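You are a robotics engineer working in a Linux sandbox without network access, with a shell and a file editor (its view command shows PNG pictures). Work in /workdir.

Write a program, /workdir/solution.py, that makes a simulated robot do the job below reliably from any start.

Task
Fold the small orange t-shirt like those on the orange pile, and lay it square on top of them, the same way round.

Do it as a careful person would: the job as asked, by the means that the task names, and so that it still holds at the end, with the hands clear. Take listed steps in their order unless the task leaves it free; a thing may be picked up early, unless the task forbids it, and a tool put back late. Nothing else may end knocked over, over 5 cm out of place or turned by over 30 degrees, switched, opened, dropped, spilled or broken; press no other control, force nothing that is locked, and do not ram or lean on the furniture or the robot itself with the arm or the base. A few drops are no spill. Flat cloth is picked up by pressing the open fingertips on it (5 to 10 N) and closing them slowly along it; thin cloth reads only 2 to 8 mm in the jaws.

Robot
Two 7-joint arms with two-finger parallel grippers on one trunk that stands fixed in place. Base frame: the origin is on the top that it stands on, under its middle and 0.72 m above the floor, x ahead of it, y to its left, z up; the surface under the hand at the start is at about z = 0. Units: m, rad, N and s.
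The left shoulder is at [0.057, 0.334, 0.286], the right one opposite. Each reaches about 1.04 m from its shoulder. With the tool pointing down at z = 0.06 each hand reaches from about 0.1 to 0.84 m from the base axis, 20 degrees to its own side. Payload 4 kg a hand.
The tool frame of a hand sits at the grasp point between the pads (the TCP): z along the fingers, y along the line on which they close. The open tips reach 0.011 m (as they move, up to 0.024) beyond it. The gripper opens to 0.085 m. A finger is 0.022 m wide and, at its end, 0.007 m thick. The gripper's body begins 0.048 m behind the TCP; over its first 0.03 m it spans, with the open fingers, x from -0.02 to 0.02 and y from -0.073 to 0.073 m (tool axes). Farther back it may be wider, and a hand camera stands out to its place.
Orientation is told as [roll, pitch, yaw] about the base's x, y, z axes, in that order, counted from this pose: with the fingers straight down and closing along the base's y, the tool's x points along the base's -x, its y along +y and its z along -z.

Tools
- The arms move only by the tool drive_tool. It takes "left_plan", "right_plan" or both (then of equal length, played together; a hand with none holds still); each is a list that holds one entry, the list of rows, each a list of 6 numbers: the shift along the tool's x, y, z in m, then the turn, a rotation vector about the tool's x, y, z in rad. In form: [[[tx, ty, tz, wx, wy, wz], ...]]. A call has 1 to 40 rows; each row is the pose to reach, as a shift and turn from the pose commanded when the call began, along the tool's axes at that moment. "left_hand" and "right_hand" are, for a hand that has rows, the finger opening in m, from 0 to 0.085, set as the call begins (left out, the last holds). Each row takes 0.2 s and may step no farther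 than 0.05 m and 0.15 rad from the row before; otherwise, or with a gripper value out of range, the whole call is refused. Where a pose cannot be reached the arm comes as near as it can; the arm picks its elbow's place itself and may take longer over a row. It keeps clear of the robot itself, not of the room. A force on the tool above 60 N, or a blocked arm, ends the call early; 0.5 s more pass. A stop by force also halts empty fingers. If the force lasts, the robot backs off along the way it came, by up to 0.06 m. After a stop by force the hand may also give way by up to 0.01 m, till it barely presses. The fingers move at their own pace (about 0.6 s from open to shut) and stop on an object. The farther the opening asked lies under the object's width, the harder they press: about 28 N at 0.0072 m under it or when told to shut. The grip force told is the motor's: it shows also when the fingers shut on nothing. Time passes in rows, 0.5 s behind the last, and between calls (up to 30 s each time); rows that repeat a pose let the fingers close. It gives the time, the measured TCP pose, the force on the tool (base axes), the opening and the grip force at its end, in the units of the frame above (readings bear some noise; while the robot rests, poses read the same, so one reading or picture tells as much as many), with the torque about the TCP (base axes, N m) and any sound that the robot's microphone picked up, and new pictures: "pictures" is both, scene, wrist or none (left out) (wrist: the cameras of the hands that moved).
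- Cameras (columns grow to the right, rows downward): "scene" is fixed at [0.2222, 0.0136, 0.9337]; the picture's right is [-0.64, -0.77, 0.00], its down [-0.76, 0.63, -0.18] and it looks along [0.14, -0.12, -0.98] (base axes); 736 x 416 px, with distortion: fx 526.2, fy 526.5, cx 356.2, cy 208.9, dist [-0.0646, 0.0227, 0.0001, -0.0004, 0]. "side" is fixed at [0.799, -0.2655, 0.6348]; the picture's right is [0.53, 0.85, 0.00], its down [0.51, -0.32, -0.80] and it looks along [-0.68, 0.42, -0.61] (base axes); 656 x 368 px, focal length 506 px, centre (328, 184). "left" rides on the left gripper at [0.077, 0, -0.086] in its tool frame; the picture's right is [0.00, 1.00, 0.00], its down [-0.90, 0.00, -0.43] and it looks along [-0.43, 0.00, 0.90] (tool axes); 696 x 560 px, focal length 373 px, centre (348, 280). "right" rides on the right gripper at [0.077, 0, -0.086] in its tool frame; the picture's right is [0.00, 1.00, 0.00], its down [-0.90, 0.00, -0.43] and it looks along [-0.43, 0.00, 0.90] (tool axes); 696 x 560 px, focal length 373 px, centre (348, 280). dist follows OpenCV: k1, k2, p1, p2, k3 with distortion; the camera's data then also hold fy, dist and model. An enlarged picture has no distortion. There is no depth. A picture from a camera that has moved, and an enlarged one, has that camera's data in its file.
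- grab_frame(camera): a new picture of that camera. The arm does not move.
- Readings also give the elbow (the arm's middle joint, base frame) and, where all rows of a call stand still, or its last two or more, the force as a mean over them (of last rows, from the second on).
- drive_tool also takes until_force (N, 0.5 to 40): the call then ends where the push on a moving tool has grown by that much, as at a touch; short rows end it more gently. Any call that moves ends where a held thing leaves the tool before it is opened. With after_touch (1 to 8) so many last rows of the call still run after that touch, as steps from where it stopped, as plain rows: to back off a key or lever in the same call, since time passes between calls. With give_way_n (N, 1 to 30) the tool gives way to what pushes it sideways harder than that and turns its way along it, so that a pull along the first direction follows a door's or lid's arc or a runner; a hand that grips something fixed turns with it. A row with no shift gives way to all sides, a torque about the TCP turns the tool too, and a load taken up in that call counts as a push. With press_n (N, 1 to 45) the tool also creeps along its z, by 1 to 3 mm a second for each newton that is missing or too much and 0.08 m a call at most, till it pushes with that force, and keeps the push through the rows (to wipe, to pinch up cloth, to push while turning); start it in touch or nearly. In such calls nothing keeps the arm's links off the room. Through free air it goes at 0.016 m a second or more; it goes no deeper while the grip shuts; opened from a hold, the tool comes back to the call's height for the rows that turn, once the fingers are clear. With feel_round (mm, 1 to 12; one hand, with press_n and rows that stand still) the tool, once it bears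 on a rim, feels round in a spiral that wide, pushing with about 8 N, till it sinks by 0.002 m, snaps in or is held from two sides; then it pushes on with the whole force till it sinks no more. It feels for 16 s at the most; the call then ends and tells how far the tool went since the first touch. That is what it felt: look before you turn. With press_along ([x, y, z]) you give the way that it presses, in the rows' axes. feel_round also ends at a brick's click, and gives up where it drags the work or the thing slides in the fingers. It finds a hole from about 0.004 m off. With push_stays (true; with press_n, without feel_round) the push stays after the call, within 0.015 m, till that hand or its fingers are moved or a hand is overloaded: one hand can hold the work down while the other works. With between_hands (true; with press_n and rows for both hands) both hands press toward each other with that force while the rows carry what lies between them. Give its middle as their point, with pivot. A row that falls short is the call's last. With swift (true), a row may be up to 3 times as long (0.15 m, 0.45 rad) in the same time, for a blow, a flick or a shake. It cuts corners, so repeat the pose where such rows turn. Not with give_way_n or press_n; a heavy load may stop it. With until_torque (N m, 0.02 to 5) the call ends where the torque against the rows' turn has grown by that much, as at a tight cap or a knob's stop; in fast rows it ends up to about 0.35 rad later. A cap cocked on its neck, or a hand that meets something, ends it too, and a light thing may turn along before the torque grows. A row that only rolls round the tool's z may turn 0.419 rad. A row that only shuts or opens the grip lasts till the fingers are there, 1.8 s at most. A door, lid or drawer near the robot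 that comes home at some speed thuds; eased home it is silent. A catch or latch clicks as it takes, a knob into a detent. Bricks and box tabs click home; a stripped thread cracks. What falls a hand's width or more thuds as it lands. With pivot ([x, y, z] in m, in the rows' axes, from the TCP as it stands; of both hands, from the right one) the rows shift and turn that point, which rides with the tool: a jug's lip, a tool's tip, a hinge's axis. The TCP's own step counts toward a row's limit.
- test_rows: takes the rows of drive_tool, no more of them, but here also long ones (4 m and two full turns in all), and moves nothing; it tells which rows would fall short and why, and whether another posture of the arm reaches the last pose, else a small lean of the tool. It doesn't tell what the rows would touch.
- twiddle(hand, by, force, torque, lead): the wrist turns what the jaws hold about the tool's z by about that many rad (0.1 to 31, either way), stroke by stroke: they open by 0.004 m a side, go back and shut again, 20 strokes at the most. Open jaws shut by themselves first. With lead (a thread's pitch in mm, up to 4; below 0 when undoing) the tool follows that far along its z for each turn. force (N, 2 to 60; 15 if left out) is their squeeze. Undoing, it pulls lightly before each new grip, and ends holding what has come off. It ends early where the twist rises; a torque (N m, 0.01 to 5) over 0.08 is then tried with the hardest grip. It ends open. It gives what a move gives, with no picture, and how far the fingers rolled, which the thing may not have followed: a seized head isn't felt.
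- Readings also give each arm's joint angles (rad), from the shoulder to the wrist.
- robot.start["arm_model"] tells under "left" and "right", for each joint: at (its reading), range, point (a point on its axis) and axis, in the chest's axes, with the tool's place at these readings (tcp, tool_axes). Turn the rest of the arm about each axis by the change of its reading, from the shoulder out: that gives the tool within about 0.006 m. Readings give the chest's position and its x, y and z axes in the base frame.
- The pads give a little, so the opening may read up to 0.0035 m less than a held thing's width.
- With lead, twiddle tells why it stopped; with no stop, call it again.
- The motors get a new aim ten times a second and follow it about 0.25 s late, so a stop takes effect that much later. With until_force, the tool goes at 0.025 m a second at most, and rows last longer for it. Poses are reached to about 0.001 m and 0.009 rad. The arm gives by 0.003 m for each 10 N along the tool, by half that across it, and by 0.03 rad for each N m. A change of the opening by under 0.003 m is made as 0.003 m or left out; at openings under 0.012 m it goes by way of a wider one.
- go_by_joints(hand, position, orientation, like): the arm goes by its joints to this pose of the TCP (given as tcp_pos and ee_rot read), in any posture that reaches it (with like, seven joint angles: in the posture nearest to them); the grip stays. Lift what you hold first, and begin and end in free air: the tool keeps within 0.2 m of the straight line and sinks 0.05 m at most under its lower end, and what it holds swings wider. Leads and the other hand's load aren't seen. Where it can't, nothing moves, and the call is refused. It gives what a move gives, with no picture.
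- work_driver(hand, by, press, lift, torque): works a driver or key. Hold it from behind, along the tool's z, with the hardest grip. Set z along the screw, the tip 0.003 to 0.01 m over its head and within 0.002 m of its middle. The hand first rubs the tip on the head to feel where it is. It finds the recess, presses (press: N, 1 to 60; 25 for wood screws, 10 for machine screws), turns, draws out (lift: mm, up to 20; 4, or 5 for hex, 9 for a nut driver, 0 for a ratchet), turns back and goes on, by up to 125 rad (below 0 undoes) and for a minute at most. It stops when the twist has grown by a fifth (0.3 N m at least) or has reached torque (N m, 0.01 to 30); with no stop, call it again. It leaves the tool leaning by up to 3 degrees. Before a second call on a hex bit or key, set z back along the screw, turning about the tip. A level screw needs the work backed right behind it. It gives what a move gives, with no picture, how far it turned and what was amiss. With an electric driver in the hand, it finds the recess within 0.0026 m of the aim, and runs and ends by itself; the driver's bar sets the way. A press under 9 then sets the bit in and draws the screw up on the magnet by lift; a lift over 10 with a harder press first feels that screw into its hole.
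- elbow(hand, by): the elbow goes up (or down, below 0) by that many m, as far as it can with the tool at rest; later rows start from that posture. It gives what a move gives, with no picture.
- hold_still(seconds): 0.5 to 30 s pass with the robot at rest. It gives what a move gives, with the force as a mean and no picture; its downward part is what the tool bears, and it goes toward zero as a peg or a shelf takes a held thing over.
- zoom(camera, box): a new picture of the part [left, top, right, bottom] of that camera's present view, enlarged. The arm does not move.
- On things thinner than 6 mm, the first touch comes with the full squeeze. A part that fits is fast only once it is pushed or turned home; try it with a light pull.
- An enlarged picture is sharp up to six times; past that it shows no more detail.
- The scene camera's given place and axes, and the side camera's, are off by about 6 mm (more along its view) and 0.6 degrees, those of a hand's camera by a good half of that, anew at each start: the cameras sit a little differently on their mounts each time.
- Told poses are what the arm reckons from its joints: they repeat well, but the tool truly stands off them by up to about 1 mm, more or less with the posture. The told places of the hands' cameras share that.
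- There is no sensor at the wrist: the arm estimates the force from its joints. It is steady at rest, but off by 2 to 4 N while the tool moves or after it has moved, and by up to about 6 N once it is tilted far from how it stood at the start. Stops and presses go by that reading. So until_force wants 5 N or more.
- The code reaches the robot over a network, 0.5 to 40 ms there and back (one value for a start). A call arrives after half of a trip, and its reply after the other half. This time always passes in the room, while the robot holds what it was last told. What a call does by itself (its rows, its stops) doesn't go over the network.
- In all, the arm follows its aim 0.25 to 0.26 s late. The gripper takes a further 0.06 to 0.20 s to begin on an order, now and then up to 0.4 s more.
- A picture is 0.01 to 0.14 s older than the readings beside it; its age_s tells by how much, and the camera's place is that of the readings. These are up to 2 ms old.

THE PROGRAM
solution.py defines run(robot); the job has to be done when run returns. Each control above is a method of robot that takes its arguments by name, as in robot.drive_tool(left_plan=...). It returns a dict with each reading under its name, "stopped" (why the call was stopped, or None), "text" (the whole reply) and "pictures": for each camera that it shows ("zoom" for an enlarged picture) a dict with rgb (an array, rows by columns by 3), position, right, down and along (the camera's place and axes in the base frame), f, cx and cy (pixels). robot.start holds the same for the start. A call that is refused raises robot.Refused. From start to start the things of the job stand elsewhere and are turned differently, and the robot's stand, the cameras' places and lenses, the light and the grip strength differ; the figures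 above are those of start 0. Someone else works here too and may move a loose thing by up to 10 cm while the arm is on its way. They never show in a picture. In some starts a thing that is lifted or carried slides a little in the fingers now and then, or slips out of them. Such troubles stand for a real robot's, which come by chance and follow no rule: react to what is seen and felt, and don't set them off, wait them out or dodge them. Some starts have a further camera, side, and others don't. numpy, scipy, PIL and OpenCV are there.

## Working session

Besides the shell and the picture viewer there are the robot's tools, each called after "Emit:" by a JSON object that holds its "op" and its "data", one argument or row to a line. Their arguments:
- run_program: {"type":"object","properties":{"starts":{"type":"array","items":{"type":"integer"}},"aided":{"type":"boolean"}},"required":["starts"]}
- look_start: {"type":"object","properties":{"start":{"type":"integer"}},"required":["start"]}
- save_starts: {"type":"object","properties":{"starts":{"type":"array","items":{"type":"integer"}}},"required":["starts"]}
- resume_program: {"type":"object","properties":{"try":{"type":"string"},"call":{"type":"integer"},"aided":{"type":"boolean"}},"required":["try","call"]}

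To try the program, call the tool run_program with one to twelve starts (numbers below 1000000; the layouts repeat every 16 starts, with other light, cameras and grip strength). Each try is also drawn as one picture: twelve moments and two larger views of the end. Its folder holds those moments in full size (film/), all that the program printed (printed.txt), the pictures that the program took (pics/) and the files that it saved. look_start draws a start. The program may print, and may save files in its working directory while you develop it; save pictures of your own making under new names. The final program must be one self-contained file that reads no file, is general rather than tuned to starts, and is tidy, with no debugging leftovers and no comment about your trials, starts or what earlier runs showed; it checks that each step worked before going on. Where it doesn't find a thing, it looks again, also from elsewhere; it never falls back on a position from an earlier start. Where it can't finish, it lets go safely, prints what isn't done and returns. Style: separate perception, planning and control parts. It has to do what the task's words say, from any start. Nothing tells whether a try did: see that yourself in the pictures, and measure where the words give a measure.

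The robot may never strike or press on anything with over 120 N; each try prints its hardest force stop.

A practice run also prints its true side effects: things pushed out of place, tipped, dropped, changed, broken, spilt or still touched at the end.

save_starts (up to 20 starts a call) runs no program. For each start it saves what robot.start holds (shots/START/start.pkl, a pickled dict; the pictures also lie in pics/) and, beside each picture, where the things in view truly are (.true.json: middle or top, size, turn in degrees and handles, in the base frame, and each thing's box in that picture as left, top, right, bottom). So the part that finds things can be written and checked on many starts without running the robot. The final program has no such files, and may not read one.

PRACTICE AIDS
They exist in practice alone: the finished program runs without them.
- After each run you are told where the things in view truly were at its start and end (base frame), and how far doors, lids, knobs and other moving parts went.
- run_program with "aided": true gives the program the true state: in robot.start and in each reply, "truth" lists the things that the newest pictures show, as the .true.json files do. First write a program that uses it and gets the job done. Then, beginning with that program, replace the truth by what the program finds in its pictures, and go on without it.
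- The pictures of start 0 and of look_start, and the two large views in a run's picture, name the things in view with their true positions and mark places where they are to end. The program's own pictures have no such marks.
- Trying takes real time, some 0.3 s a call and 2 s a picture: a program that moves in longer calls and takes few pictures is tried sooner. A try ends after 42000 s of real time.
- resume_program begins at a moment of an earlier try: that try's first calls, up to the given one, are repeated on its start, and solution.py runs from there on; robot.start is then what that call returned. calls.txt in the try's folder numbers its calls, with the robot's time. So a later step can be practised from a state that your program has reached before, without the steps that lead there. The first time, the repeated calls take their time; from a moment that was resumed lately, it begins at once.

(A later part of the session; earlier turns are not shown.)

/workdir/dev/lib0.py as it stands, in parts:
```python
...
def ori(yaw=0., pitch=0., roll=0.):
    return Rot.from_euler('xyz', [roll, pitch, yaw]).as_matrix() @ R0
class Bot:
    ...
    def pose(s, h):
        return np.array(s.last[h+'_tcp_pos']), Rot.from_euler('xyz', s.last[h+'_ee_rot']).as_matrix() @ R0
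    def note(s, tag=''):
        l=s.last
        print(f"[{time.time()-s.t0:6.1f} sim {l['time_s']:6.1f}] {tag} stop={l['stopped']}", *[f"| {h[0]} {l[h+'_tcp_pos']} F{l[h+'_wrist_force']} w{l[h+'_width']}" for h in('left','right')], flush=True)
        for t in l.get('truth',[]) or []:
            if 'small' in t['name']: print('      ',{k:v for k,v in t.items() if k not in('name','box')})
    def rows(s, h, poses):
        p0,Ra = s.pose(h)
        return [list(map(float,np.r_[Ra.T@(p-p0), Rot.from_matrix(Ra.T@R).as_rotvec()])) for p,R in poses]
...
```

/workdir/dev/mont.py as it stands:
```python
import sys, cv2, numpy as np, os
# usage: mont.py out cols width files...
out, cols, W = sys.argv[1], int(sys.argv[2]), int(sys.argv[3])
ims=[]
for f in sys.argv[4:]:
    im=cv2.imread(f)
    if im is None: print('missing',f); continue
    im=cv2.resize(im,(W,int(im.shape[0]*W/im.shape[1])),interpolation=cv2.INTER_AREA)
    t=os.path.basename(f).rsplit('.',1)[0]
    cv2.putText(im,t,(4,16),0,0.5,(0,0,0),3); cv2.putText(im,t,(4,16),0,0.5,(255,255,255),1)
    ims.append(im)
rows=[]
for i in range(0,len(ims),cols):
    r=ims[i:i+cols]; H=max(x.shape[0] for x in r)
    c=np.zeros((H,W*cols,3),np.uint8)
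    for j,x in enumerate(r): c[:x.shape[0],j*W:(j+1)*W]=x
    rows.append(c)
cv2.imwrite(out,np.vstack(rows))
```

View /workdir/m.png

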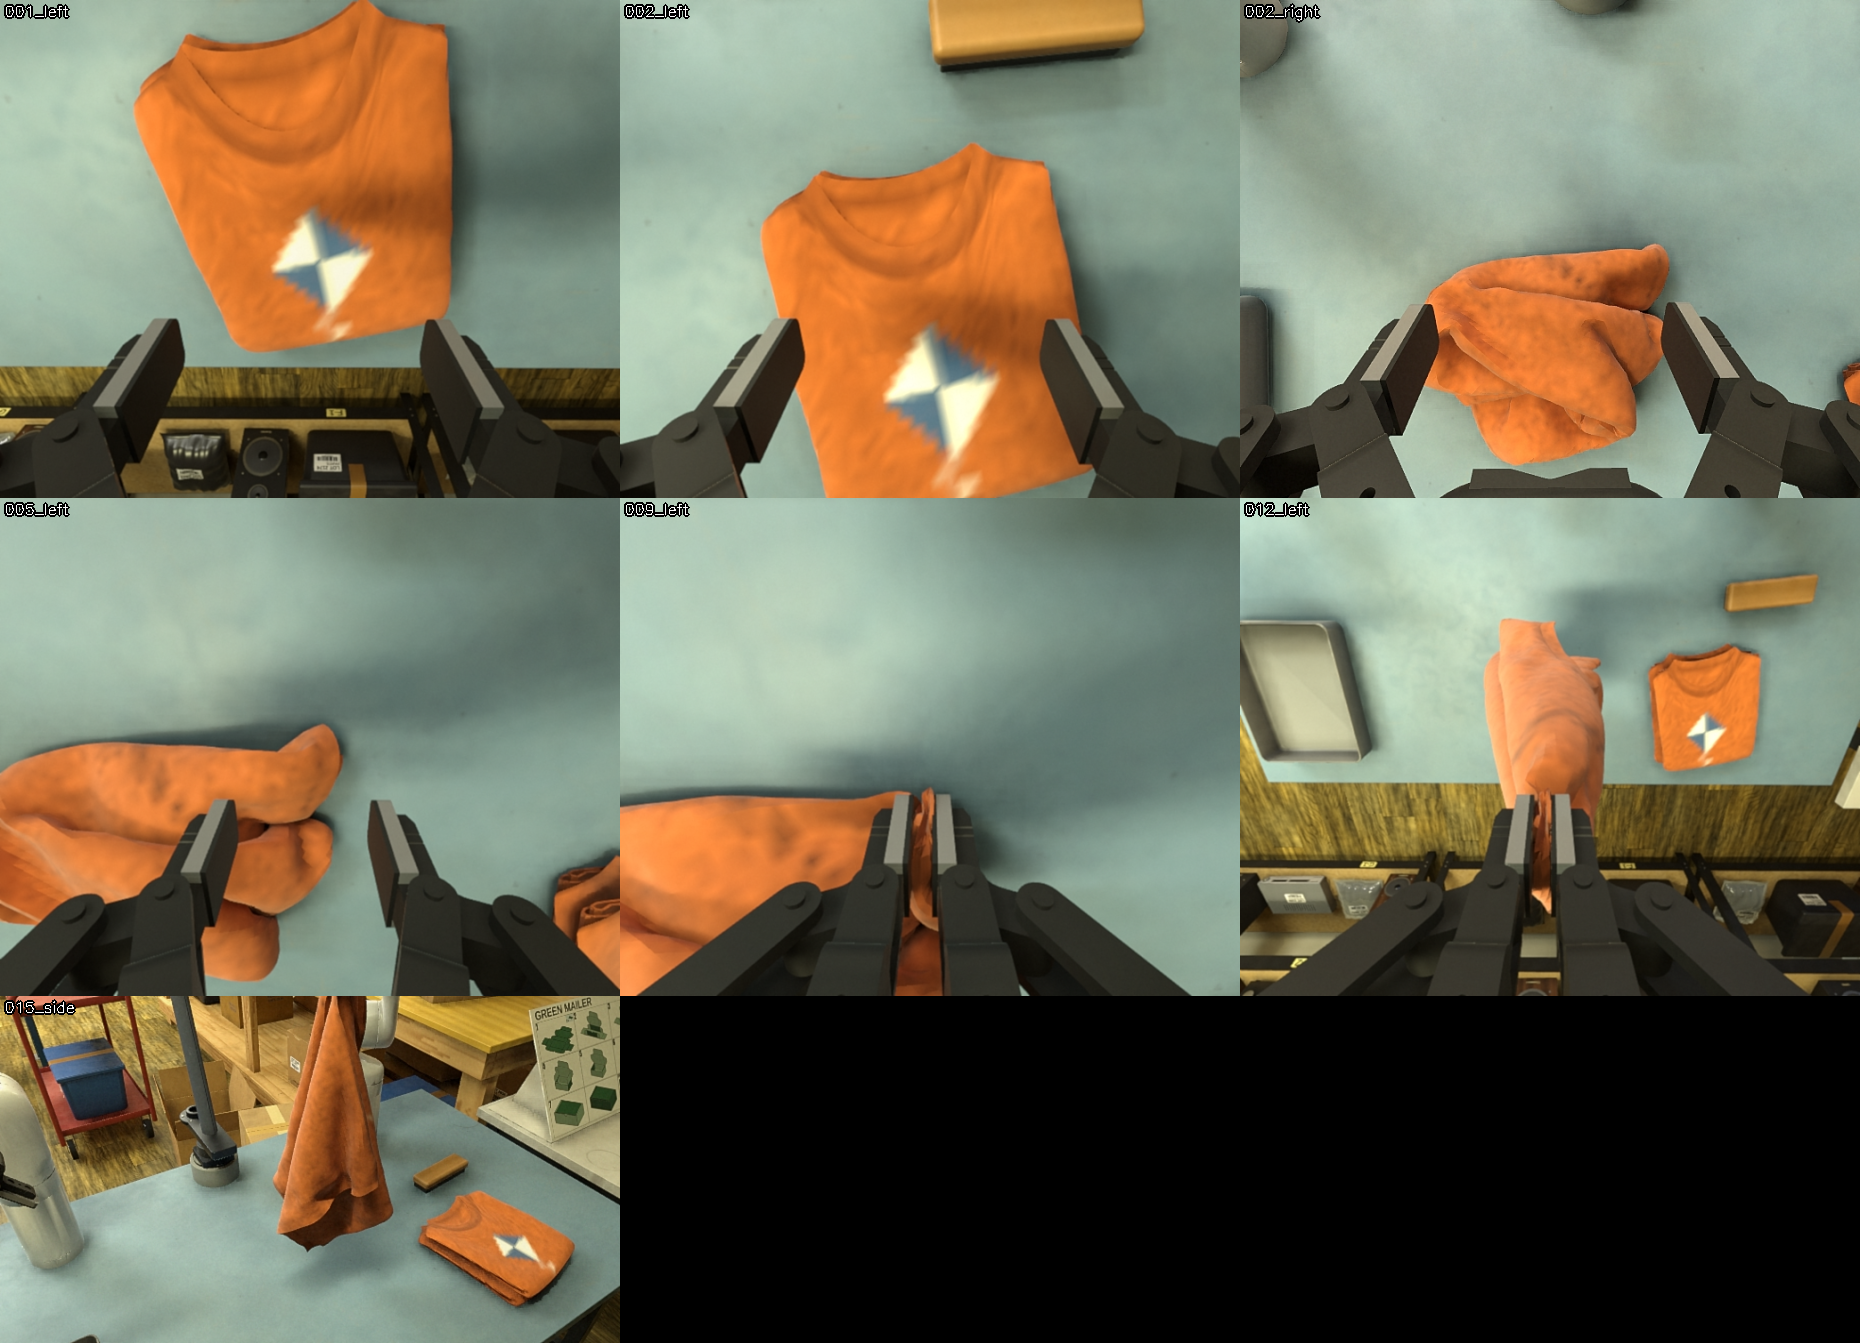

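Emit:
{"op": "run_program", "data": {
  "starts": [0,7,13],
  "aided": true
}}

```text
start 0: the program crashed; ended at 19 s after 9 calls; force stops 0; side effects: kite tee is still touched; picture: runs/005_start0/film.png
truly, at the start (base frame, m): small orange t-shirt middle [0.353, -0.044, 0.026], its own corners (two of the hem, then the upper outer ends) [[0.336, -0.036, 0.001], [0.363, -0.097, 0.001], [0.38, -0.135, 0.005], [0.297, 0.038, 0.001]], the middle of its top edge [0.338, -0.158, 0.001], 24% lying open; folded orange t-shirt middle [0.465, 0.335, 0.031], turned 102.0 degrees; folded orange t-shirt middle [0.454, 0.323, 0.01], turned 99.0 degrees; clothes brush middle [0.265, 0.4, 0.015], turned 96.0 degrees; grey returns basket middle [0.435, -0.4, 0.025], turned 90.0 degrees
truly, at the end (base frame, m): small orange t-shirt middle [0.301, -0.103, 0.225], its own corners (two of the hem, then the upper outer ends) [[0.363, -0.062, 0.183], [0.317, -0.155, 0.019], [0.257, -0.083, 0.009], [0.309, -0.107, 0.441]], the middle of its top edge [0.336, -0.045, 0.227], 12% lying open; grey returns basket middle [0.435, -0.4, 0.025], turned 90.0 degrees
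9, -0.046, 0.224]}
[ 243.8 sim   12.5] look stop=None | l [0.3029, -0.0865, 0.4614] F[0.8, -1.2, -0.2] w0.0051 | r [0.2996, -0.1997, 0.2797] F[-0.6, -0.6, 1.0] w0.0853
       {'centre': [0.306, -0.098, 0.225], 'corners': [[0.404, -0.12, 0.1], [0.308, -0.009, 0.18], [0.242, -0.049, 0.11], [0.347, -0.151, 0.106]], 'top_z': 0.456, 'own_corners': [[0.337, -0.046, 0.184], [0.347, -0.139, 0.019], [0.256, -0.088, 0.009], [0.309, -0.107, 0.441]], 'lies_open': 0.11, 'neck': [0.316, -0.036, 0.227]}
[ 385.8 sim   18.4] above stop=None | l [0.3029, -0.0865, 0.4613] F[1.2, -0.9, 0.3] w0.0051 | r [0.2922, -0.1789, 0.2486] F[-1.6, -1.7, 0.4] w0.0405
       {'centre': [0.3, -0.102, 0.225], 'corners': [[0.357, -0.059, 0.183], [0.277, -0.009, 0.131], [0.239, -0.126, 0.057], [0.361, -0.184, 0.088]], 'top_z': 0.456, 'own_corners': [[0.357, -0.059, 0.183], [0.319, -0.154, 0.019], [0.256, -0.08, 0.01], [0.309, -0.107, 0.441]], 'lies_open': 0.12, 'neck': [0.331, -0.043, 0.226]}
[ 407.2 sim   19.2] down stop=None | l [0.3029, -0.0865, 0.4613] F[1.2, -0.9, 0.4] w0.0051 | r [0.2922, -0.1789, 0.2486] F[-1.5, -1.5, 0.3] w0.0405
       {'centre': [0.301, -0.103, 0.225], 'corners': [[0.363, -0.062, 0.183], [0.284, -0.011, 0.13], [0.238, -0.127, 0.057], [0.358, -0.187, 0.088]], 'top_z': 0.456, 'own_corners': [[0.363, -0.062, 0.183], [0.318, -0.155, 0.019], [0.258, -0.083, 0.009], [0.309, -0.107, 0.441]], 'lies_open': 0.12, 'neck': [0.336, -0.045, 0.227]}
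Traceback (most recent call last):
  File "solution.py", line 80, in run
    pinch(b,{'right':(g,np.pi/2)},w=0.04)
    ~~~~~^^^^^^^^^^^^^^^^^^^^^^^^^^^^^^^^
  File "solution.py", line 63, in pinch
    b.path({h:[([p[0],p[1],ext(0.01)+dz],ori(y))]*2 for h,(p,y) in G.items()},grips={h:0. for h in G},tag='shut',pictures=pictures)
    ~~~~~~^^^^^^^^^^^^^^^^^^^^^^^^^^^^^^^^^^^^^^^^^^^^^^^^^^^^^^^^^^^^^^^^^^^^^^^^^^^^^^^^^^^^^^^^^^^^^^^^^^^^^^^^^^^^^^^^^^^^^^^^^
  File "solution.py", line 29, in path
    s.last=s.r.drive_tool(**a,**k); s.note(tag)
           ~~~~~~~~~~~~~~^^^^^^^^^
Refused: row 1 steps farther than a row can; nothing moved

start 7: the program ran to its end; ended at 27 s after 15 calls; force stops 0; side effects: none; picture: runs/005_start7/film.png
truly, at the start (base frame, m): small orange t-shirt middle [0.333, -0.018, 0.026], its own corners (two of the hem, then the upper outer ends) [[0.318, -0.007, 0.001], [0.331, -0.072, 0.001], [0.339, -0.113, 0.005], [0.295, 0.073, 0.001]], the middle of its top edge [0.294, -0.127, 0.001], 24% lying open; folded orange t-shirt middle [0.474, 0.35, 0.031], turned 90.0 degrees; folded orange t-shirt middle [0.464, 0.347, 0.01], turned 87.0 degrees; grey returns basket middle [0.435, -0.4, 0.025], turned 90.0 degrees; clothes brush middle [0.265, 0.4, 0.015], turned 96.0 degrees
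truly, at the end (base frame, m): small orange t-shirt middle [0.269, 0.172, 0.021], its own corners (two of the hem, then the upper outer ends) [[0.182, 0.204, 0.02], [0.331, 0.218, 0.001], [0.214, 0.088, 0.001], [0.414, 0.205, 0.015]], the middle of its top edge [0.226, 0.208, 0.04], 25% lying open; folded orange t-shirt middle [0.474, 0.35, 0.031], turned 90.0 degrees; folded orange t-shirt middle [0.464, 0.347, 0.01], turned 87.0 degrees; grey returns basket middle [0.435, -0.4, 0.025], turned 90.0 degrees; clothes brush middle [0.265, 0.4, 0.015], turned 96.0 degrees
, 0.119, 0.002]], 'top_z': 0.419, 'own_corners': [[0.233, 0.26, 0.125], [0.339, 0.198, 0.002], [0.193, 0.128, 0.003], [0.262, 0.204, 0.388]], 'lies_open': 0.13, 'neck': [0.228, 0.245, 0.206]}
[ 439.3 sim   21.4] grab side stop=None | l [0.2704, 0.2006, 0.4191] F[1.1, -1.3, -2.3] w0.004 | r [0.2692, -0.1987, 0.4159] F[-0.6, -2.3, -3.3] w0.0
       {'centre': [0.263, 0.189, 0.182], 'corners': [[0.345, 0.188, 0.002], [0.346, 0.26, 0.033], [0.2, 0.261, 0.163], [0.2, 0.119, 0.002]], 'top_z': 0.419, 'own_corners': [[0.223, 0.246, 0.125], [0.34, 0.198, 0.002], [0.193, 0.128, 0.003], [0.262, 0.204, 0.388]], 'lies_open': 0.13, 'neck': [0.226, 0.237, 0.204]}
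[ 533.5 sim   25.0] laid stop=None | l [0.4309, 0.1991, 0.093] F[0.3, -0.2, 2.2] w0.004 | r [0.4309, -0.1988, 0.0937] F[1.0, -1.2, 0.4] w0.0
       {'centre': [0.271, 0.172, 0.029], 'corners': [[0.433, 0.179, 0.067], [0.435, 0.225, 0.068], [0.134, 0.168, 0.028], [0.212, 0.081, 0.022]], 'top_z': 0.093, 'own_corners': [[0.183, 0.203, 0.024], [0.331, 0.218, 0.001], [0.214, 0.088, 0.001], [0.423, 0.201, 0.062]], 'lies_open': 0.25, 'neck': [0.227, 0.207, 0.042]}
[ 552.9 sim   26.3]  stop=None | l [0.4309, 0.1991, 0.0935] F[-0.7, -0.5, 0.8] w0.04 | r [0.431, -0.1988, 0.0936] F[0.8, -1.6, 0.8] w0.04
       {'centre': [0.269, 0.172, 0.021], 'corners': [[0.456, 0.204, 0.002], [0.447, 0.226, 0.016], [0.133, 0.168, 0.022], [0.211, 0.081, 0.021]], 'top_z': 0.06, 'own_corners': [[0.182, 0.204, 0.02], [0.331, 0.218, 0.001], [0.214, 0.088, 0.001], [0.414, 0.205, 0.015]], 'lies_open': 0.25, 'neck': [0.226, 0.208, 0.04]}
[ 559.2 sim   27.0] look stop=None | l [0.432, 0.1988, 0.0944] F[-0.1, -0.7, 0.9] w0.04 | r [0.4327, -0.1991, 0.0949] F[1.3, -1.0, 0.1] w0.04
       {'centre': [0.269, 0.172, 0.021], 'corners': [[0.456, 0.204, 0.002], [0.447, 0.226, 0.016], [0.133, 0.168, 0.022], [0.211, 0.081, 0.021]], 'top_z': 0.06, 'own_corners': [[0.182, 0.204, 0.02], [0.331, 0.218, 0.001], [0.214, 0.088, 0.001], [0.414, 0.205, 0.015]], 'lies_open': 0.25, 'neck': [0.226, 0.208, 0.04]}
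[ 560.0 sim   27.0] grab side stop=None | l [0.432, 0.1988, 0.0944] F[-0.1, -0.7, 0.9] w0.04 | r [0.4327, -0.1991, 0.0949] F[1.3, -1.0, 0.1] w0.04
       {'centre': [0.269, 0.172, 0.021], 'corners': [[0.456, 0.204, 0.002], [0.447, 0.226, 0.016], [0.133, 0.168, 0.022], [0.211, 0.081, 0.021]], 'top_z': 0.06, 'own_corners': [[0.182, 0.204, 0.02], [0.331, 0.218, 0.001], [0.214, 0.088, 0.001], [0.414, 0.205, 0.015]], 'lies_open': 0.25, 'neck': [0.226, 0.208, 0.04]}

start 13: the program ran to its end; ended at 29 s after 15 calls; force stops 0; side effects: none; picture: runs/005_start13/film.png
truly, at the start (base frame, m): small orange t-shirt middle [0.347, -0.033, 0.026], its own corners (two of the hem, then the upper outer ends) [[0.329, -0.028, 0.001], [0.366, -0.084, 0.001], [0.389, -0.118, 0.005], [0.277, 0.037, 0.001]], the middle of its top edge [0.353, -0.148, 0.001], 24% lying open; folded orange t-shirt middle [0.47, 0.376, 0.031], turned 84.0 degrees; folded orange t-shirt middle [0.46, 0.379, 0.01], turned 81.0 degrees; grey returns basket middle [0.435, -0.4, 0.025], turned 90.0 degrees; clothes brush middle [0.265, 0.4, 0.015], turned 96.0 degrees
truly, at the end (base frame, m): small orange t-shirt middle [0.275, 0.166, 0.021], its own corners (two of the hem, then the upper outer ends) [[0.183, 0.246, 0.002], [0.353, 0.17, 0.002], [0.279, 0.119, 0.001], [0.431, 0.211, 0.021]], the middle of its top edge [0.233, 0.157, 0.061], 26% lying open; folded orange t-shirt middle [0.47, 0.376, 0.031], turned 84.0 degrees; folded orange t-shirt middle [0.46, 0.379, 0.01], turned 81.0 degrees; grey returns basket middle [0.435, -0.4, 0.025], turned 90.0 degrees; clothes brush middle [0.265, 0.4, 0.015], turned 96.0 degrees
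3, 0.117, 0.05]], 'top_z': 0.417, 'own_corners': [[0.238, 0.259, 0.12], [0.36, 0.144, 0.002], [0.278, 0.117, 0.003], [0.257, 0.205, 0.376]], 'lies_open': 0.14, 'neck': [0.216, 0.206, 0.198]}
[ 435.5 sim   23.2] grab side stop=None | l [0.27, 0.2003, 0.4198] F[1.9, -0.1, -0.7] w0.0032 | r [0.2693, -0.2002, 0.4193] F[-0.6, -1.1, -0.1] w0.0
       {'centre': [0.266, 0.179, 0.179], 'corners': [[0.365, 0.143, 0.012], [0.354, 0.234, 0.038], [0.233, 0.252, 0.117], [0.212, 0.119, 0.049]], 'top_z': 0.417, 'own_corners': [[0.241, 0.259, 0.12], [0.36, 0.144, 0.002], [0.277, 0.117, 0.003], [0.258, 0.205, 0.376]], 'lies_open': 0.14, 'neck': [0.216, 0.207, 0.198]}
[ 519.9 sim   26.9] laid stop=None | l [0.4318, 0.1982, 0.0936] F[1.3, 1.5, 1.5] w0.0032 | r [0.4317, -0.1993, 0.0927] F[-2.2, 0.9, 1.6] w0.0
       {'centre': [0.277, 0.169, 0.031], 'corners': [[0.443, 0.218, 0.055], [0.176, 0.241, 0.006], [0.159, 0.112, 0.027], [0.422, 0.161, 0.071]], 'top_z': 0.091, 'own_corners': [[0.183, 0.246, 0.002], [0.353, 0.169, 0.002], [0.279, 0.119, 0.002], [0.415, 0.206, 0.057]], 'lies_open': 0.24, 'neck': [0.226, 0.164, 0.061]}
[ 540.8 sim   28.2]  stop=None | l [0.4318, 0.1983, 0.0936] F[1.4, 1.5, 1.7] w0.04 | r [0.4321, -0.1996, 0.0927] F[-1.7, 0.8, 1.5] w0.04
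       {'centre': [0.275, 0.166, 0.021], 'corners': [[0.472, 0.193, 0.009], [0.44, 0.224, 0.004], [0.175, 0.24, 0.005], [0.193, 0.074, 0.013]], 'top_z': 0.073, 'own_corners': [[0.183, 0.246, 0.002], [0.353, 0.17, 0.002], [0.279, 0.119, 0.001], [0.431, 0.211, 0.021]], 'lies_open': 0.26, 'neck': [0.233, 0.157, 0.061]}
[ 548.1 sim   28.9] look stop=None | l [0.4326, 0.199, 0.0945] F[0.3, 0.8, 2.0] w0.04 | r [0.4328, -0.1999, 0.0944] F[-1.3, 0.4, 1.0] w0.04
       {'centre': [0.275, 0.166, 0.021], 'corners': [[0.472, 0.193, 0.009], [0.44, 0.224, 0.004], [0.175, 0.241, 0.005], [0.193, 0.074, 0.013]], 'top_z': 0.073, 'own_corners': [[0.183, 0.246, 0.002], [0.353, 0.17, 0.002], [0.279, 0.119, 0.001], [0.431, 0.211, 0.021]], 'lies_open': 0.26, 'neck': [0.233, 0.157, 0.061]}
[ 548.8 sim   28.9] grab side stop=None | l [0.4326, 0.199, 0.0945] F[0.3, 0.8, 2.0] w0.04 | r [0.4328, -0.1999, 0.0944] F[-1.3, 0.4, 1.0] w0.04
       {'centre': [0.275, 0.166, 0.021], 'corners': [[0.472, 0.193, 0.009], [0.44, 0.224, 0.004], [0.175, 0.241, 0.005], [0.193, 0.074, 0.013]], 'top_z': 0.073, 'own_corners': [[0.183, 0.246, 0.002], [0.353, 0.17, 0.002], [0.279, 0.119, 0.001], [0.431, 0.211, 0.021]], 'lies_open': 0.26, 'neck': [0.233, 0.157, 0.061]}
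```

```bash
cd /workdir; for s in 0 7 13; do echo == $s; grep -v "^   " runs/005_start$s/printed.txt | cut -c1-170 | head -18; done; ls runs/005_start7 runs/005_start7/pics; python3 dev/mont.py m.png 4 480 runs/005_start{0,7,13}/pics/00[1-4]_left.png  runs/005_start7/pics/*_side.png runs/005_start7/pics/0[01]*_right.png
```

```text
== 0
[   6.8 sim    2.5]  stop=None | l [0.2742, 0.0432, 0.1502] F[-0.4, 1.0, 0.0] w0.0853 | r [0.2998, -0.3, 0.3506] F[-0.5, 0.1, 0.6] w0.0853
[  10.3 sim    3.9] above stop=None | l [0.2755, 0.0431, 0.0903] F[1.5, -0.7, 1.1] w0.0408 | r [0.3, -0.2998, 0.3504] F[-0.5, 0.0, 0.5] w0.0853
[  65.2 sim    6.0] down stop=None | l [0.2751, 0.0415, 0.025] F[1.0, -0.2, 10.6] w0.0401 | r [0.3, -0.2998, 0.3504] F[-0.4, 0.0, 0.7] w0.0853
[ 100.3 sim    7.0] shut stop=None | l [0.276, 0.0411, 0.0266] F[-2.1, -4.6, 15.2] w0.0065 | r [0.2999, -0.2998, 0.3504] F[-0.7, 0.0, 0.7] w0.0853
grip 15.3 0.0
[ 209.4 sim   11.2] lay stop=None | l [0.3027, -0.0866, 0.4618] F[0.8, -1.1, -0.4] w0.0051 | r [0.3, -0.2998, 0.3503] F[-0.6, 0.2, 0.4] w0.0853
[ 243.8 sim   12.5] look stop=None | l [0.3029, -0.0865, 0.4614] F[0.8, -1.2, -0.2] w0.0051 | r [0.2996, -0.1997, 0.2797] F[-0.6, -0.6, 1.0] w0.0853
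[ 385.8 sim   18.4] above stop=None | l [0.3029, -0.0865, 0.4613] F[1.2, -0.9, 0.3] w0.0051 | r [0.2922, -0.1789, 0.2486] F[-1.6, -1.7, 0.4] w0.0405
[ 407.2 sim   19.2] down stop=None | l [0.3029, -0.0865, 0.4613] F[1.2, -0.9, 0.4] w0.0051 | r [0.2922, -0.1789, 0.2486] F[-1.5, -1.5, 0.3] w0.0405
Traceback (most recent call last):
  File "solution.py", line 80, in run
  File "solution.py", line 63, in pinch
  File "solution.py", line 29, in path
== 7
[  13.2 sim    3.2]  stop=None | l [0.2744, 0.0826, 0.1497] F[0.2, -1.2, 1.5] w0.0852 | r [0.2997, -0.2997, 0.3494] F[1.0, -0.8, -1.9] w0.0852
[  16.4 sim    4.2] above stop=None | l [0.2738, 0.0827, 0.09] F[1.4, -0.4, 0.7] w0.0504 | r [0.3002, -0.2993, 0.3495] F[1.2, -0.6, -1.9] w0.0852
[  42.5 sim    5.5] down stop=None | l [0.2764, 0.0822, 0.0237] F[1.6, 2.3, 9.1] w0.0512 | r [0.3002, -0.2994, 0.3495] F[1.2, -0.8, -1.5] w0.0852
[  77.3 sim    6.4] shut stop=None | l [0.2747, 0.0805, 0.0274] F[3.1, -1.0, 18.6] w0.004 | r [0.3001, -0.2994, 0.3495] F[1.4, -0.8, -1.7] w0.0852
grip 35.6 0.1
[ 141.7 sim    8.9] lay stop=None | l [0.3033, -0.0548, 0.405] F[1.4, -0.5, 0.2] w0.004 | r [0.3002, -0.2994, 0.3494] F[1.3, -0.7, -2.0] w0.0852
[ 173.8 sim   10.2] look stop=None | l [0.3035, -0.0548, 0.4058] F[1.2, -0.7, 0.4] w0.004 | r [0.2991, -0.1999, 0.2801] F[0.1, -2.9, -2.4] w0.0852
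[ 306.9 sim   16.2] above stop=None | l [0.3034, -0.0549, 0.4058] F[1.0, -0.8, 0.3] w0.004 | r [0.3304, -0.1212, 0.0903] F[-0.1, -3.0, -0.4] w0.0408
[ 338.8 sim   17.5] down stop=None | l [0.3034, -0.0549, 0.4058] F[0.7, -0.9, 0.5] w0.004 | r [0.3318, -0.1208, 0.0246] F[-1.3, -0.6, 4.6] w0.0408
[ 363.3 sim   18.6] shut stop=None | l [0.3034, -0.0549, 0.4058] F[1.1, -0.9, 0.2] w0.004 | r [0.331, -0.1204, 0.0256] F[-1.1, -0.3, 10.8] w0.0
grip 35.9 21.9
[ 436.5 sim   21.4] hang stop=None | l [0.2704, 0.2006, 0.4191] F[1.1, -1.3, -2.3] w0.004 | r [0.2692, -0.1987, 0.4159] F[-0.6, -2.3, -3.3] w0.0
[ 439.3 sim   21.4] grab side stop=None | l [0.2704, 0.2006, 0.4191] F[1.1, -1.3, -2.3] w0.004 | r [0.2692, -0.1987, 0.4159] F[-0.6, -2.3, -3.3] w0.0
[ 533.5 sim   25.0] laid stop=None | l [0.4309, 0.1991, 0.093] F[0.3, -0.2, 2.2] w0.004 | r [0.4309, -0.1988, 0.0937] F[1.0, -1.2, 0.4] w0.0
[ 552.9 sim   26.3]  stop=None | l [0.4309, 0.1991, 0.0935] F[-0.7, -0.5, 0.8] w0.04 | r [0.431, -0.1988, 0.0936] F[0.8, -1.6, 0.8] w0.04
[ 559.2 sim   27.0] look stop=None | l [0.432, 0.1988, 0.0944] F[-0.1, -0.7, 0.9] w0.04 | r [0.4327, -0.1991, 0.0949] F[1.3, -1.0, 0.1] w0.04
[ 560.0 sim   27.0] grab side stop=None | l [0.432, 0.1988, 0.0944] F[-0.1, -0.7, 0.9] w0.04 | r [0.4327, -0.1991, 0.0949] F[1.3, -1.0, 0.1] w0.04
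== 13
[   6.5 sim    2.8]  stop=None | l [0.2546, 0.0382, 0.1499] F[0.5, -0.7, -0.2] w0.0851 | r [0.2996, -0.3001, 0.3501] F[1.0, 1.0, 0.6] w0.0851
[  10.3 sim    4.2] above stop=None | l [0.2547, 0.038, 0.0901] F[1.2, 0.9, 0.4] w0.04 | r [0.2999, -0.2999, 0.35] F[1.1, 1.1, 0.7] w0.0851
[  36.1 sim    5.5] down stop=None | l [0.2544, 0.0379, 0.0264] F[-0.3, 0.3, 8.9] w0.0405 | r [0.2999, -0.2999, 0.3501] F[1.0, 1.0, 0.7] w0.0851
[  71.4 sim    6.4] shut stop=None | l [0.2559, 0.037, 0.0282] F[2.8, 0.1, 12.1] w0.0032 | r [0.2999, -0.2999, 0.3501] F[1.0, 1.0, 0.5] w0.0851
grip 21.5 0.0
[ 140.4 sim    9.2] lay stop=None | l [0.3022, -0.0694, 0.4382] F[1.5, -0.6, 0.2] w0.0032 | r [0.2999, -0.2999, 0.35] F[1.0, 0.9, 0.8] w0.0851
[ 181.8 sim   11.1] look stop=None | l [0.3021, -0.0691, 0.4385] F[1.4, -0.5, 0.3] w0.0032 | r [0.3005, -0.2006, 0.2806] F[-0.4, 1.1, 0.3] w0.0851
[ 305.6 sim   17.3] above stop=None | l [0.3021, -0.069, 0.4385] F[1.6, -1.1, 0.0] w0.0032 | r [0.3262, -0.1381, 0.0894] F[0.5, -0.4, 1.6] w0.0405
[ 333.2 sim   18.6] down stop=None | l [0.3021, -0.069, 0.4385] F[1.6, -1.1, 0.0] w0.0032 | r [0.3266, -0.1378, 0.0223] F[0.4, 2.9, 2.7] w0.0407
[ 350.4 sim   19.6] shut stop=None | l [0.3022, -0.0691, 0.4385] F[1.6, -1.1, -0.1] w0.0032 | r [0.3275, -0.1384, 0.0246] F[-1.3, 2.3, 1.2] w0.0
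grip 21.8 14.3
[ 433.2 sim   23.2] hang stop=None | l [0.27, 0.2003, 0.4198] F[1.9, -0.1, -0.7] w0.0032 | r [0.2693, -0.2002, 0.4193] F[-0.6, -1.1, -0.1] w0.0
[ 435.5 sim   23.2] grab side stop=None | l [0.27, 0.2003, 0.4198] F[1.9, -0.1, -0.7] w0.0032 | r [0.2693, -0.2002, 0.4193] F[-0.6, -1.1, -0.1] w0.0
[ 519.9 sim   26.9] laid stop=None | l [0.4318, 0.1982, 0.0936] F[1.3, 1.5, 1.5] w0.0032 | r [0.4317, -0.1993, 0.0927] F[-2.2, 0.9, 1.6] w0.0
[ 540.8 sim   28.2]  stop=None | l [0.4318, 0.1983, 0.0936] F[1.4, 1.5, 1.7] w0.04 | r [0.4321, -0.1996, 0.0927] F[-1.7, 0.8, 1.5] w0.04
[ 548.1 sim   28.9] look stop=None | l [0.4326, 0.199, 0.0945] F[0.3, 0.8, 2.0] w0.04 | r [0.4328, -0.1999, 0.0944] F[-1.3, 0.4, 1.0] w0.04
[ 548.8 sim   28.9] grab side stop=None | l [0.4326, 0.199, 0.0945] F[0.3, 0.8, 2.0] w0.04 | r [0.4328, -0.1999, 0.0944] F[-1.3, 0.4, 1.0] w0.04
runs/005_start7:
calls.txt
film
film.png
pics
printed.txt
solution.py

runs/005_start7/pics:
000_left.json
000_left.png
000_right.json
000_right.png
000_scene.json
000_scene.png
000_side.json
000_side.png
005_left.json
005_left.png
007_right.json
007_right.png
007_scene.json
007_scene.png
011_right.json
011_right.png
012_left.json
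012_left.png
012_right.json
012_right.png
012_scene.json
012_scene.png
013_side.json
013_side.png
016_left.json
016_left.png
016_right.json
016_right.png
016_scene.json
016_scene.png
017_side.json
017_side.png
missing runs/005_start0/pics/00[1-4]_left.png
missing runs/005_start7/pics/00[1-4]_left.png
missing runs/005_start13/pics/00[1-4]_left.png[ WARN:0@0.015] global loadsave.cpp:275 findDecoder imread_('runs/005_start0/pics/00[1-4]_left.png'): can't open/read file: check file path/integrity
[ WARN:0@0.015] global loadsave.cpp:275 findDecoder imread_('runs/005_start7/pics/00[1-4]_left.png'): can't open/read file: check file path/integrity
[ WARN:0@0.015] global loadsave.cpp:275 findDecoder imread_('runs/005_start13/pics/00[1-4]_left.png'): can't open/read file: check file path/integrity
```

View /workdir/m.png

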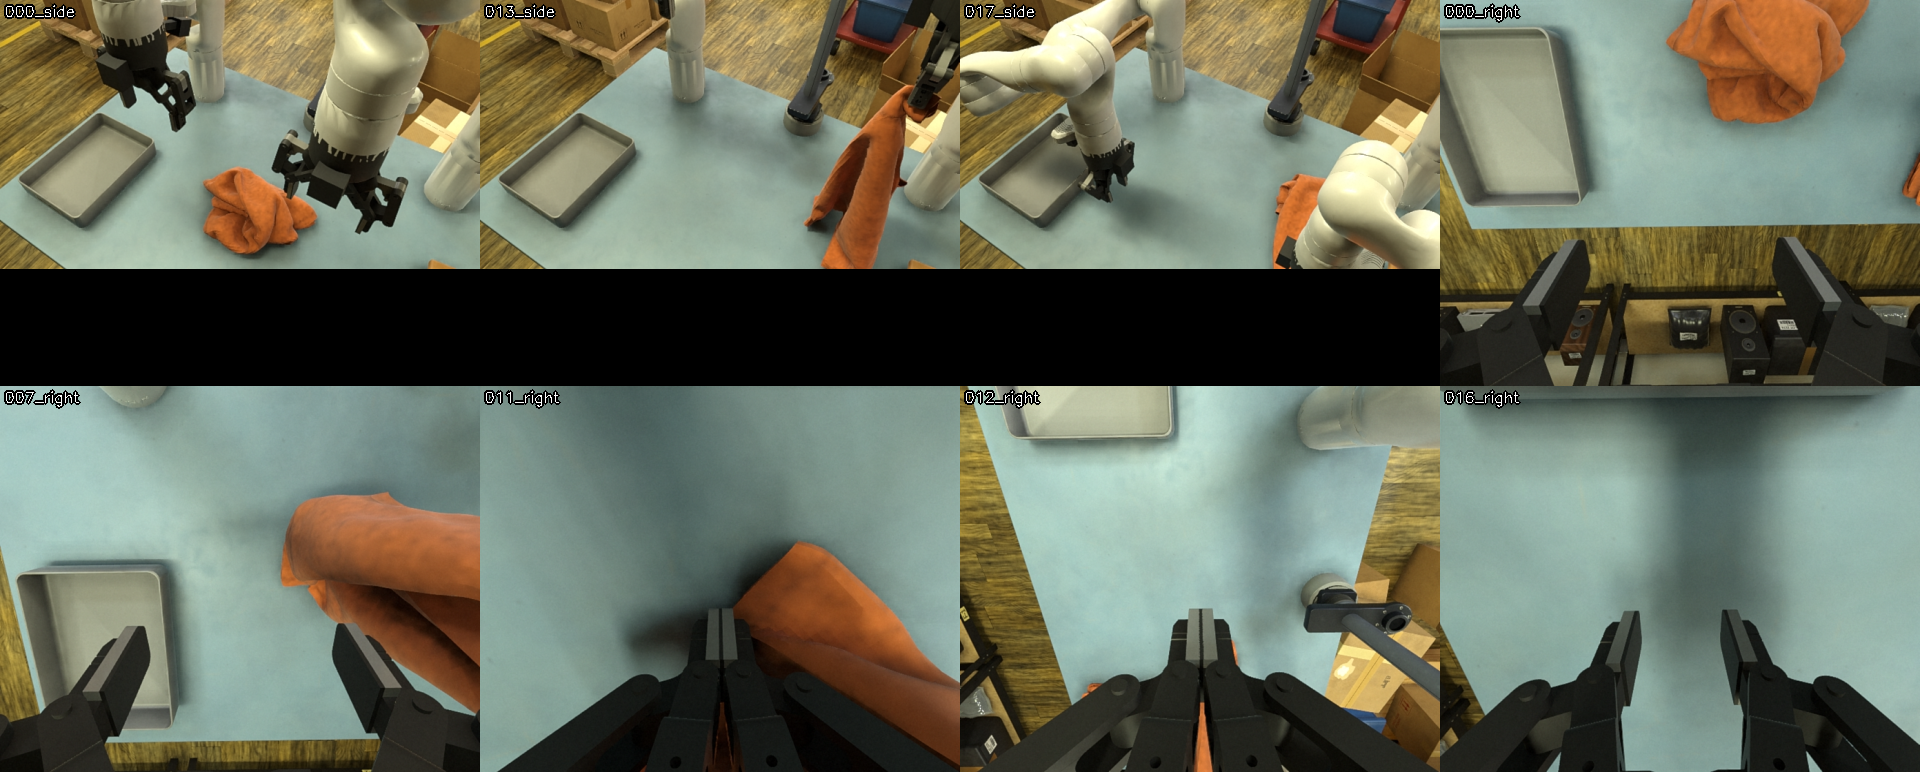

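```bash
cd /workdir
python3 - <<'E'
import re
s=open('/workdir/dev/lib0.py').read()
s=s.replace("""    def note(s, tag=''):
        l=s.last
""","""    def note(s, tag=''):
        l=s.last
        import pickle
        with open('log.pkl','ab') as f: pickle.dump((tag,time.time()-s.t0,{k:v for k,v in l.items() if k!='pictures'}),f)
        return
""")
open('/workdir/dev/lib0.py','w').write(s)
E
cat > dev/e3.py <<'E'
def run(robot):
    b=Bot(robot); b.note('start')
    seed=int(abs(robot.start['left_tcp_pos'][0])*1e4); rng=np.random.default_rng(seed)
    def tr(**k):
        try:
            r=robot.test_rows(**k); b.last={**b.last,'text':r['text'],'keys':list(r.keys())}; b.note('test')
        except robot.Refused as e: print('ref',e)
    tr(left_plan=[[[0,0,-0.3,0,0,0],[0,0,-0.3,0,0,1.5]]])
    tr(left_plan=[[[0,-0.15,0,0,0,0],[0,-0.3,0,0,0,0]]],right_plan=[[[0,0.15,0,0,0,0],[0,0.3,0,0,0,0]]])
    if seed%3==0:
        for yl,yr in [(0,0),(np.pi/2,-np.pi/2),(-np.pi/2,np.pi/2),(np.pi,np.pi)]:
            for h,s,y in (('left',1,yl),('right',-1,yr)):
                try:
                    b.last=robot.go_by_joints(hand=h,position=[0.4,0.2*s,0.15],orientation=[0,0,y]); b.note('joints')
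                except robot.Refused as e: print('ref',e)
            for d in (0.1,0.085,0.07,0.06,0.05,0.04):
                via(b,{'left':[([0.4,d,0.15],None)],'right':[([0.4,-d,0.15],None)]},grips={'left':0.03,'right':0.03},tag=f'close {d} {yl:.1f}')
            via(b,{'left':[([0.4,0.2,0.15],None)],'right':[([0.4,-0.2,0.15],None)]},tag='apart')
        return
    for i in range(30):
        W={}
        for h,s in (('left',1),('right',-1)):
            p=[rng.uniform(0.18,0.58),s*rng.uniform(0.1,0.35),rng.uniform(0.14,0.42)]
            W[h]=[(p,ori(s*rng.uniform(-0.9,1.8),rng.uniform(-0.3,0.2),rng.uniform(-0.2,0.2)))]
        try:
            p0={h:b.pose(h) for h in W}
            via(b,W,tag=('rnd',W))
        except robot.Refused as e: print('ref',e)
E
cat dev/lib0.py dev/e3.py > solution.py; python3 -c "
import pickle
for s in range(16): print(s,int(abs(pickle.load(open(f'shots/{s}/start.pkl','rb'))['left_tcp_pos'][0])*1e4)%3,end='; ')"
```

```text
0 1; 1 1; 2 0; 3 1; 4 2; 5 1; 6 1; 7 1; 8 1; 9 0; 10 2; 11 1; 12 0; 13 2; 14 1; 15 0; 
```

Emit:
{"op": "run_program", "data": {
  "starts": [2,0,1,3,4]
}}

```text
start 2: the program ran to its end; ended at 71 s after 38 calls; force stops 2, the hardest at 72 N; side effects: none; picture: runs/006_start2/film.png
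truly, at the start (base frame, m): small orange t-shirt middle [0.257, 0.065, 0.026], its own corners (two of the hem, then the upper outer ends) [[0.238, 0.066, 0.001], [0.288, 0.022, 0.001], [0.32, -0.006, 0.005], [0.171, 0.115, 0.001]], the middle of its top edge [0.293, -0.044, 0.001], 24% lying open; folded orange t-shirt middle [0.425, 0.42, 0.031], turned 93.0 degrees; folded orange t-shirt middle [0.415, 0.414, 0.01], turned 90.0 degrees; clothes brush middle [0.215, 0.5, 0.015], turned 96.0 degrees; grey returns basket middle [0.385, -0.3, 0.025], turned 90.0 degrees
truly, at the end (base frame, m): small orange t-shirt middle [0.257, 0.065, 0.026], its own corners (two of the hem, then the upper outer ends) [[0.238, 0.066, 0.001], [0.288, 0.022, 0.001], [0.32, -0.006, 0.005], [0.171, 0.115, 0.001]], the middle of its top edge [0.293, -0.044, 0.001], 24% lying open; grey returns basket middle [0.385, -0.3, 0.025], turned 90.0 degrees; folded orange t-shirt middle [0.425, 0.42, 0.031], turned 93.0 degrees; folded orange t-shirt middle [0.415, 0.414, 0.01], turned 90.0 degrees; clothes brush middle [0.215, 0.5, 0.015], turned 96.0 degrees

start 0: the program ran to its end; ended at 85 s after 32 calls; force stops 0; side effects: none; picture: runs/006_start0/film.png
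truly, at the start (base frame, m): small orange t-shirt middle [0.353, -0.044, 0.026], its own corners (two of the hem, then the upper outer ends) [[0.336, -0.036, 0.001], [0.363, -0.097, 0.001], [0.38, -0.135, 0.005], [0.297, 0.038, 0.001]], the middle of its top edge [0.338, -0.158, 0.001], 24% lying open; folded orange t-shirt middle [0.465, 0.335, 0.031], turned 102.0 degrees; folded orange t-shirt middle [0.454, 0.323, 0.01], turned 99.0 degrees; clothes brush middle [0.265, 0.4, 0.015], turned 96.0 degrees; grey returns basket middle [0.435, -0.4, 0.025], turned 90.0 degrees
truly, at the end (base frame, m): small orange t-shirt middle [0.353, -0.044, 0.026], its own corners (two of the hem, then the upper outer ends) [[0.336, -0.036, 0.001], [0.363, -0.097, 0.001], [0.38, -0.135, 0.005], [0.297, 0.038, 0.001]], the middle of its top edge [0.338, -0.158, 0.001], 24% lying open; folded orange t-shirt middle [0.465, 0.335, 0.031], turned 102.0 degrees; folded orange t-shirt middle [0.454, 0.323, 0.01], turned 99.0 degrees; clothes brush middle [0.265, 0.4, 0.015], turned 96.0 degrees; grey returns basket middle [0.435, -0.4, 0.025], turned 90.0 degrees

start 1: the program ran to its end; ended at 97 s after 32 calls; force stops 0; side effects: none; picture: runs/006_start1/film.png
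truly, at the start (base frame, m): small orange t-shirt middle [0.411, -0.03, 0.026], its own corners (two of the hem, then the upper outer ends) [[0.393, -0.022, 0.001], [0.424, -0.082, 0.001], [0.443, -0.119, 0.005], [0.35, 0.049, 0.001]], the middle of its top edge [0.403, -0.144, 0.001], 24% lying open; folded orange t-shirt middle [0.457, 0.317, 0.031], turned 91.0 degrees; folded orange t-shirt middle [0.447, 0.313, 0.01], turned 88.0 degrees; grey returns basket middle [0.435, -0.4, 0.025], turned 90.0 degrees; clothes brush middle [0.265, 0.4, 0.015], turned 96.0 degrees
truly, at the end (base frame, m): small orange t-shirt middle [0.411, -0.03, 0.026], its own corners (two of the hem, then the upper outer ends) [[0.393, -0.022, 0.001], [0.424, -0.082, 0.001], [0.443, -0.119, 0.005], [0.35, 0.049, 0.001]], the middle of its top edge [0.403, -0.144, 0.001], 24% lying open; folded orange t-shirt middle [0.457, 0.317, 0.031], turned 91.0 degrees; grey returns basket middle [0.435, -0.4, 0.025], turned 90.0 degrees; folded orange t-shirt middle [0.447, 0.313, 0.01], turned 88.0 degrees; clothes brush middle [0.265, 0.4, 0.015], turned 96.0 degrees

start 3: the program ran to its end; ended at 75 s after 32 calls; force stops 0; side effects: none; picture: runs/006_start3/film.png
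truly, at the start (base frame, m): small orange t-shirt middle [0.343, -0.012, 0.026], its own corners (two of the hem, then the upper outer ends) [[0.324, -0.014, 0.001], [0.379, -0.052, 0.001], [0.414, -0.075, 0.005], [0.251, 0.027, 0.001]], the middle of its top edge [0.392, -0.117, 0.001], 24% lying open; folded orange t-shirt middle [0.46, 0.379, 0.031], turned 84.0 degrees; folded orange t-shirt middle [0.45, 0.383, 0.01], turned 81.0 degrees; grey returns basket middle [0.435, -0.4, 0.025], turned 90.0 degrees; clothes brush middle [0.265, 0.4, 0.015], turned 96.0 degrees
truly, at the end (base frame, m): small orange t-shirt middle [0.343, -0.012, 0.026], its own corners (two of the hem, then the upper outer ends) [[0.324, -0.014, 0.001], [0.379, -0.052, 0.001], [0.414, -0.075, 0.005], [0.251, 0.027, 0.001]], the middle of its top edge [0.392, -0.117, 0.001], 24% lying open; folded orange t-shirt middle [0.46, 0.379, 0.031], turned 84.0 degrees; folded orange t-shirt middle [0.45, 0.383, 0.01], turned 81.0 degrees; clothes brush middle [0.265, 0.4, 0.015], turned 96.0 degrees

start 4: the program ran to its end; ended at 87 s after 32 calls; force stops 0; side effects: none; picture: runs/006_start4/film.png
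truly, at the start (base frame, m): small orange t-shirt middle [0.374, 0.043, 0.026], its own corners (two of the hem, then the upper outer ends) [[0.358, 0.053, 0.001], [0.38, -0.01, 0.001], [0.395, -0.049, 0.005], [0.323, 0.128, 0.001]], the middle of its top edge [0.353, -0.07, 0.001], 24% lying open; grey returns basket middle [0.435, -0.4, 0.025], turned 90.0 degrees; folded orange t-shirt middle [0.46, 0.425, 0.031], turned 81.0 degrees; folded orange t-shirt middle [0.45, 0.428, 0.01], turned 78.0 degrees; clothes brush middle [0.265, 0.4, 0.015], turned 96.0 degrees
truly, at the end (base frame, m): small orange t-shirt middle [0.374, 0.043, 0.026], its own corners (two of the hem, then the upper outer ends) [[0.358, 0.053, 0.001], [0.38, -0.01, 0.001], [0.395, -0.049, 0.005], [0.323, 0.128, 0.001]], the middle of its top edge [0.353, -0.07, 0.001], 24% lying open; grey returns basket middle [0.435, -0.4, 0.025], turned 90.0 degrees; clothes brush middle [0.265, 0.4, 0.015], turned 96.0 degrees; folded orange t-shirt middle [0.46, 0.425, 0.031], turned 81.0 degrees
```

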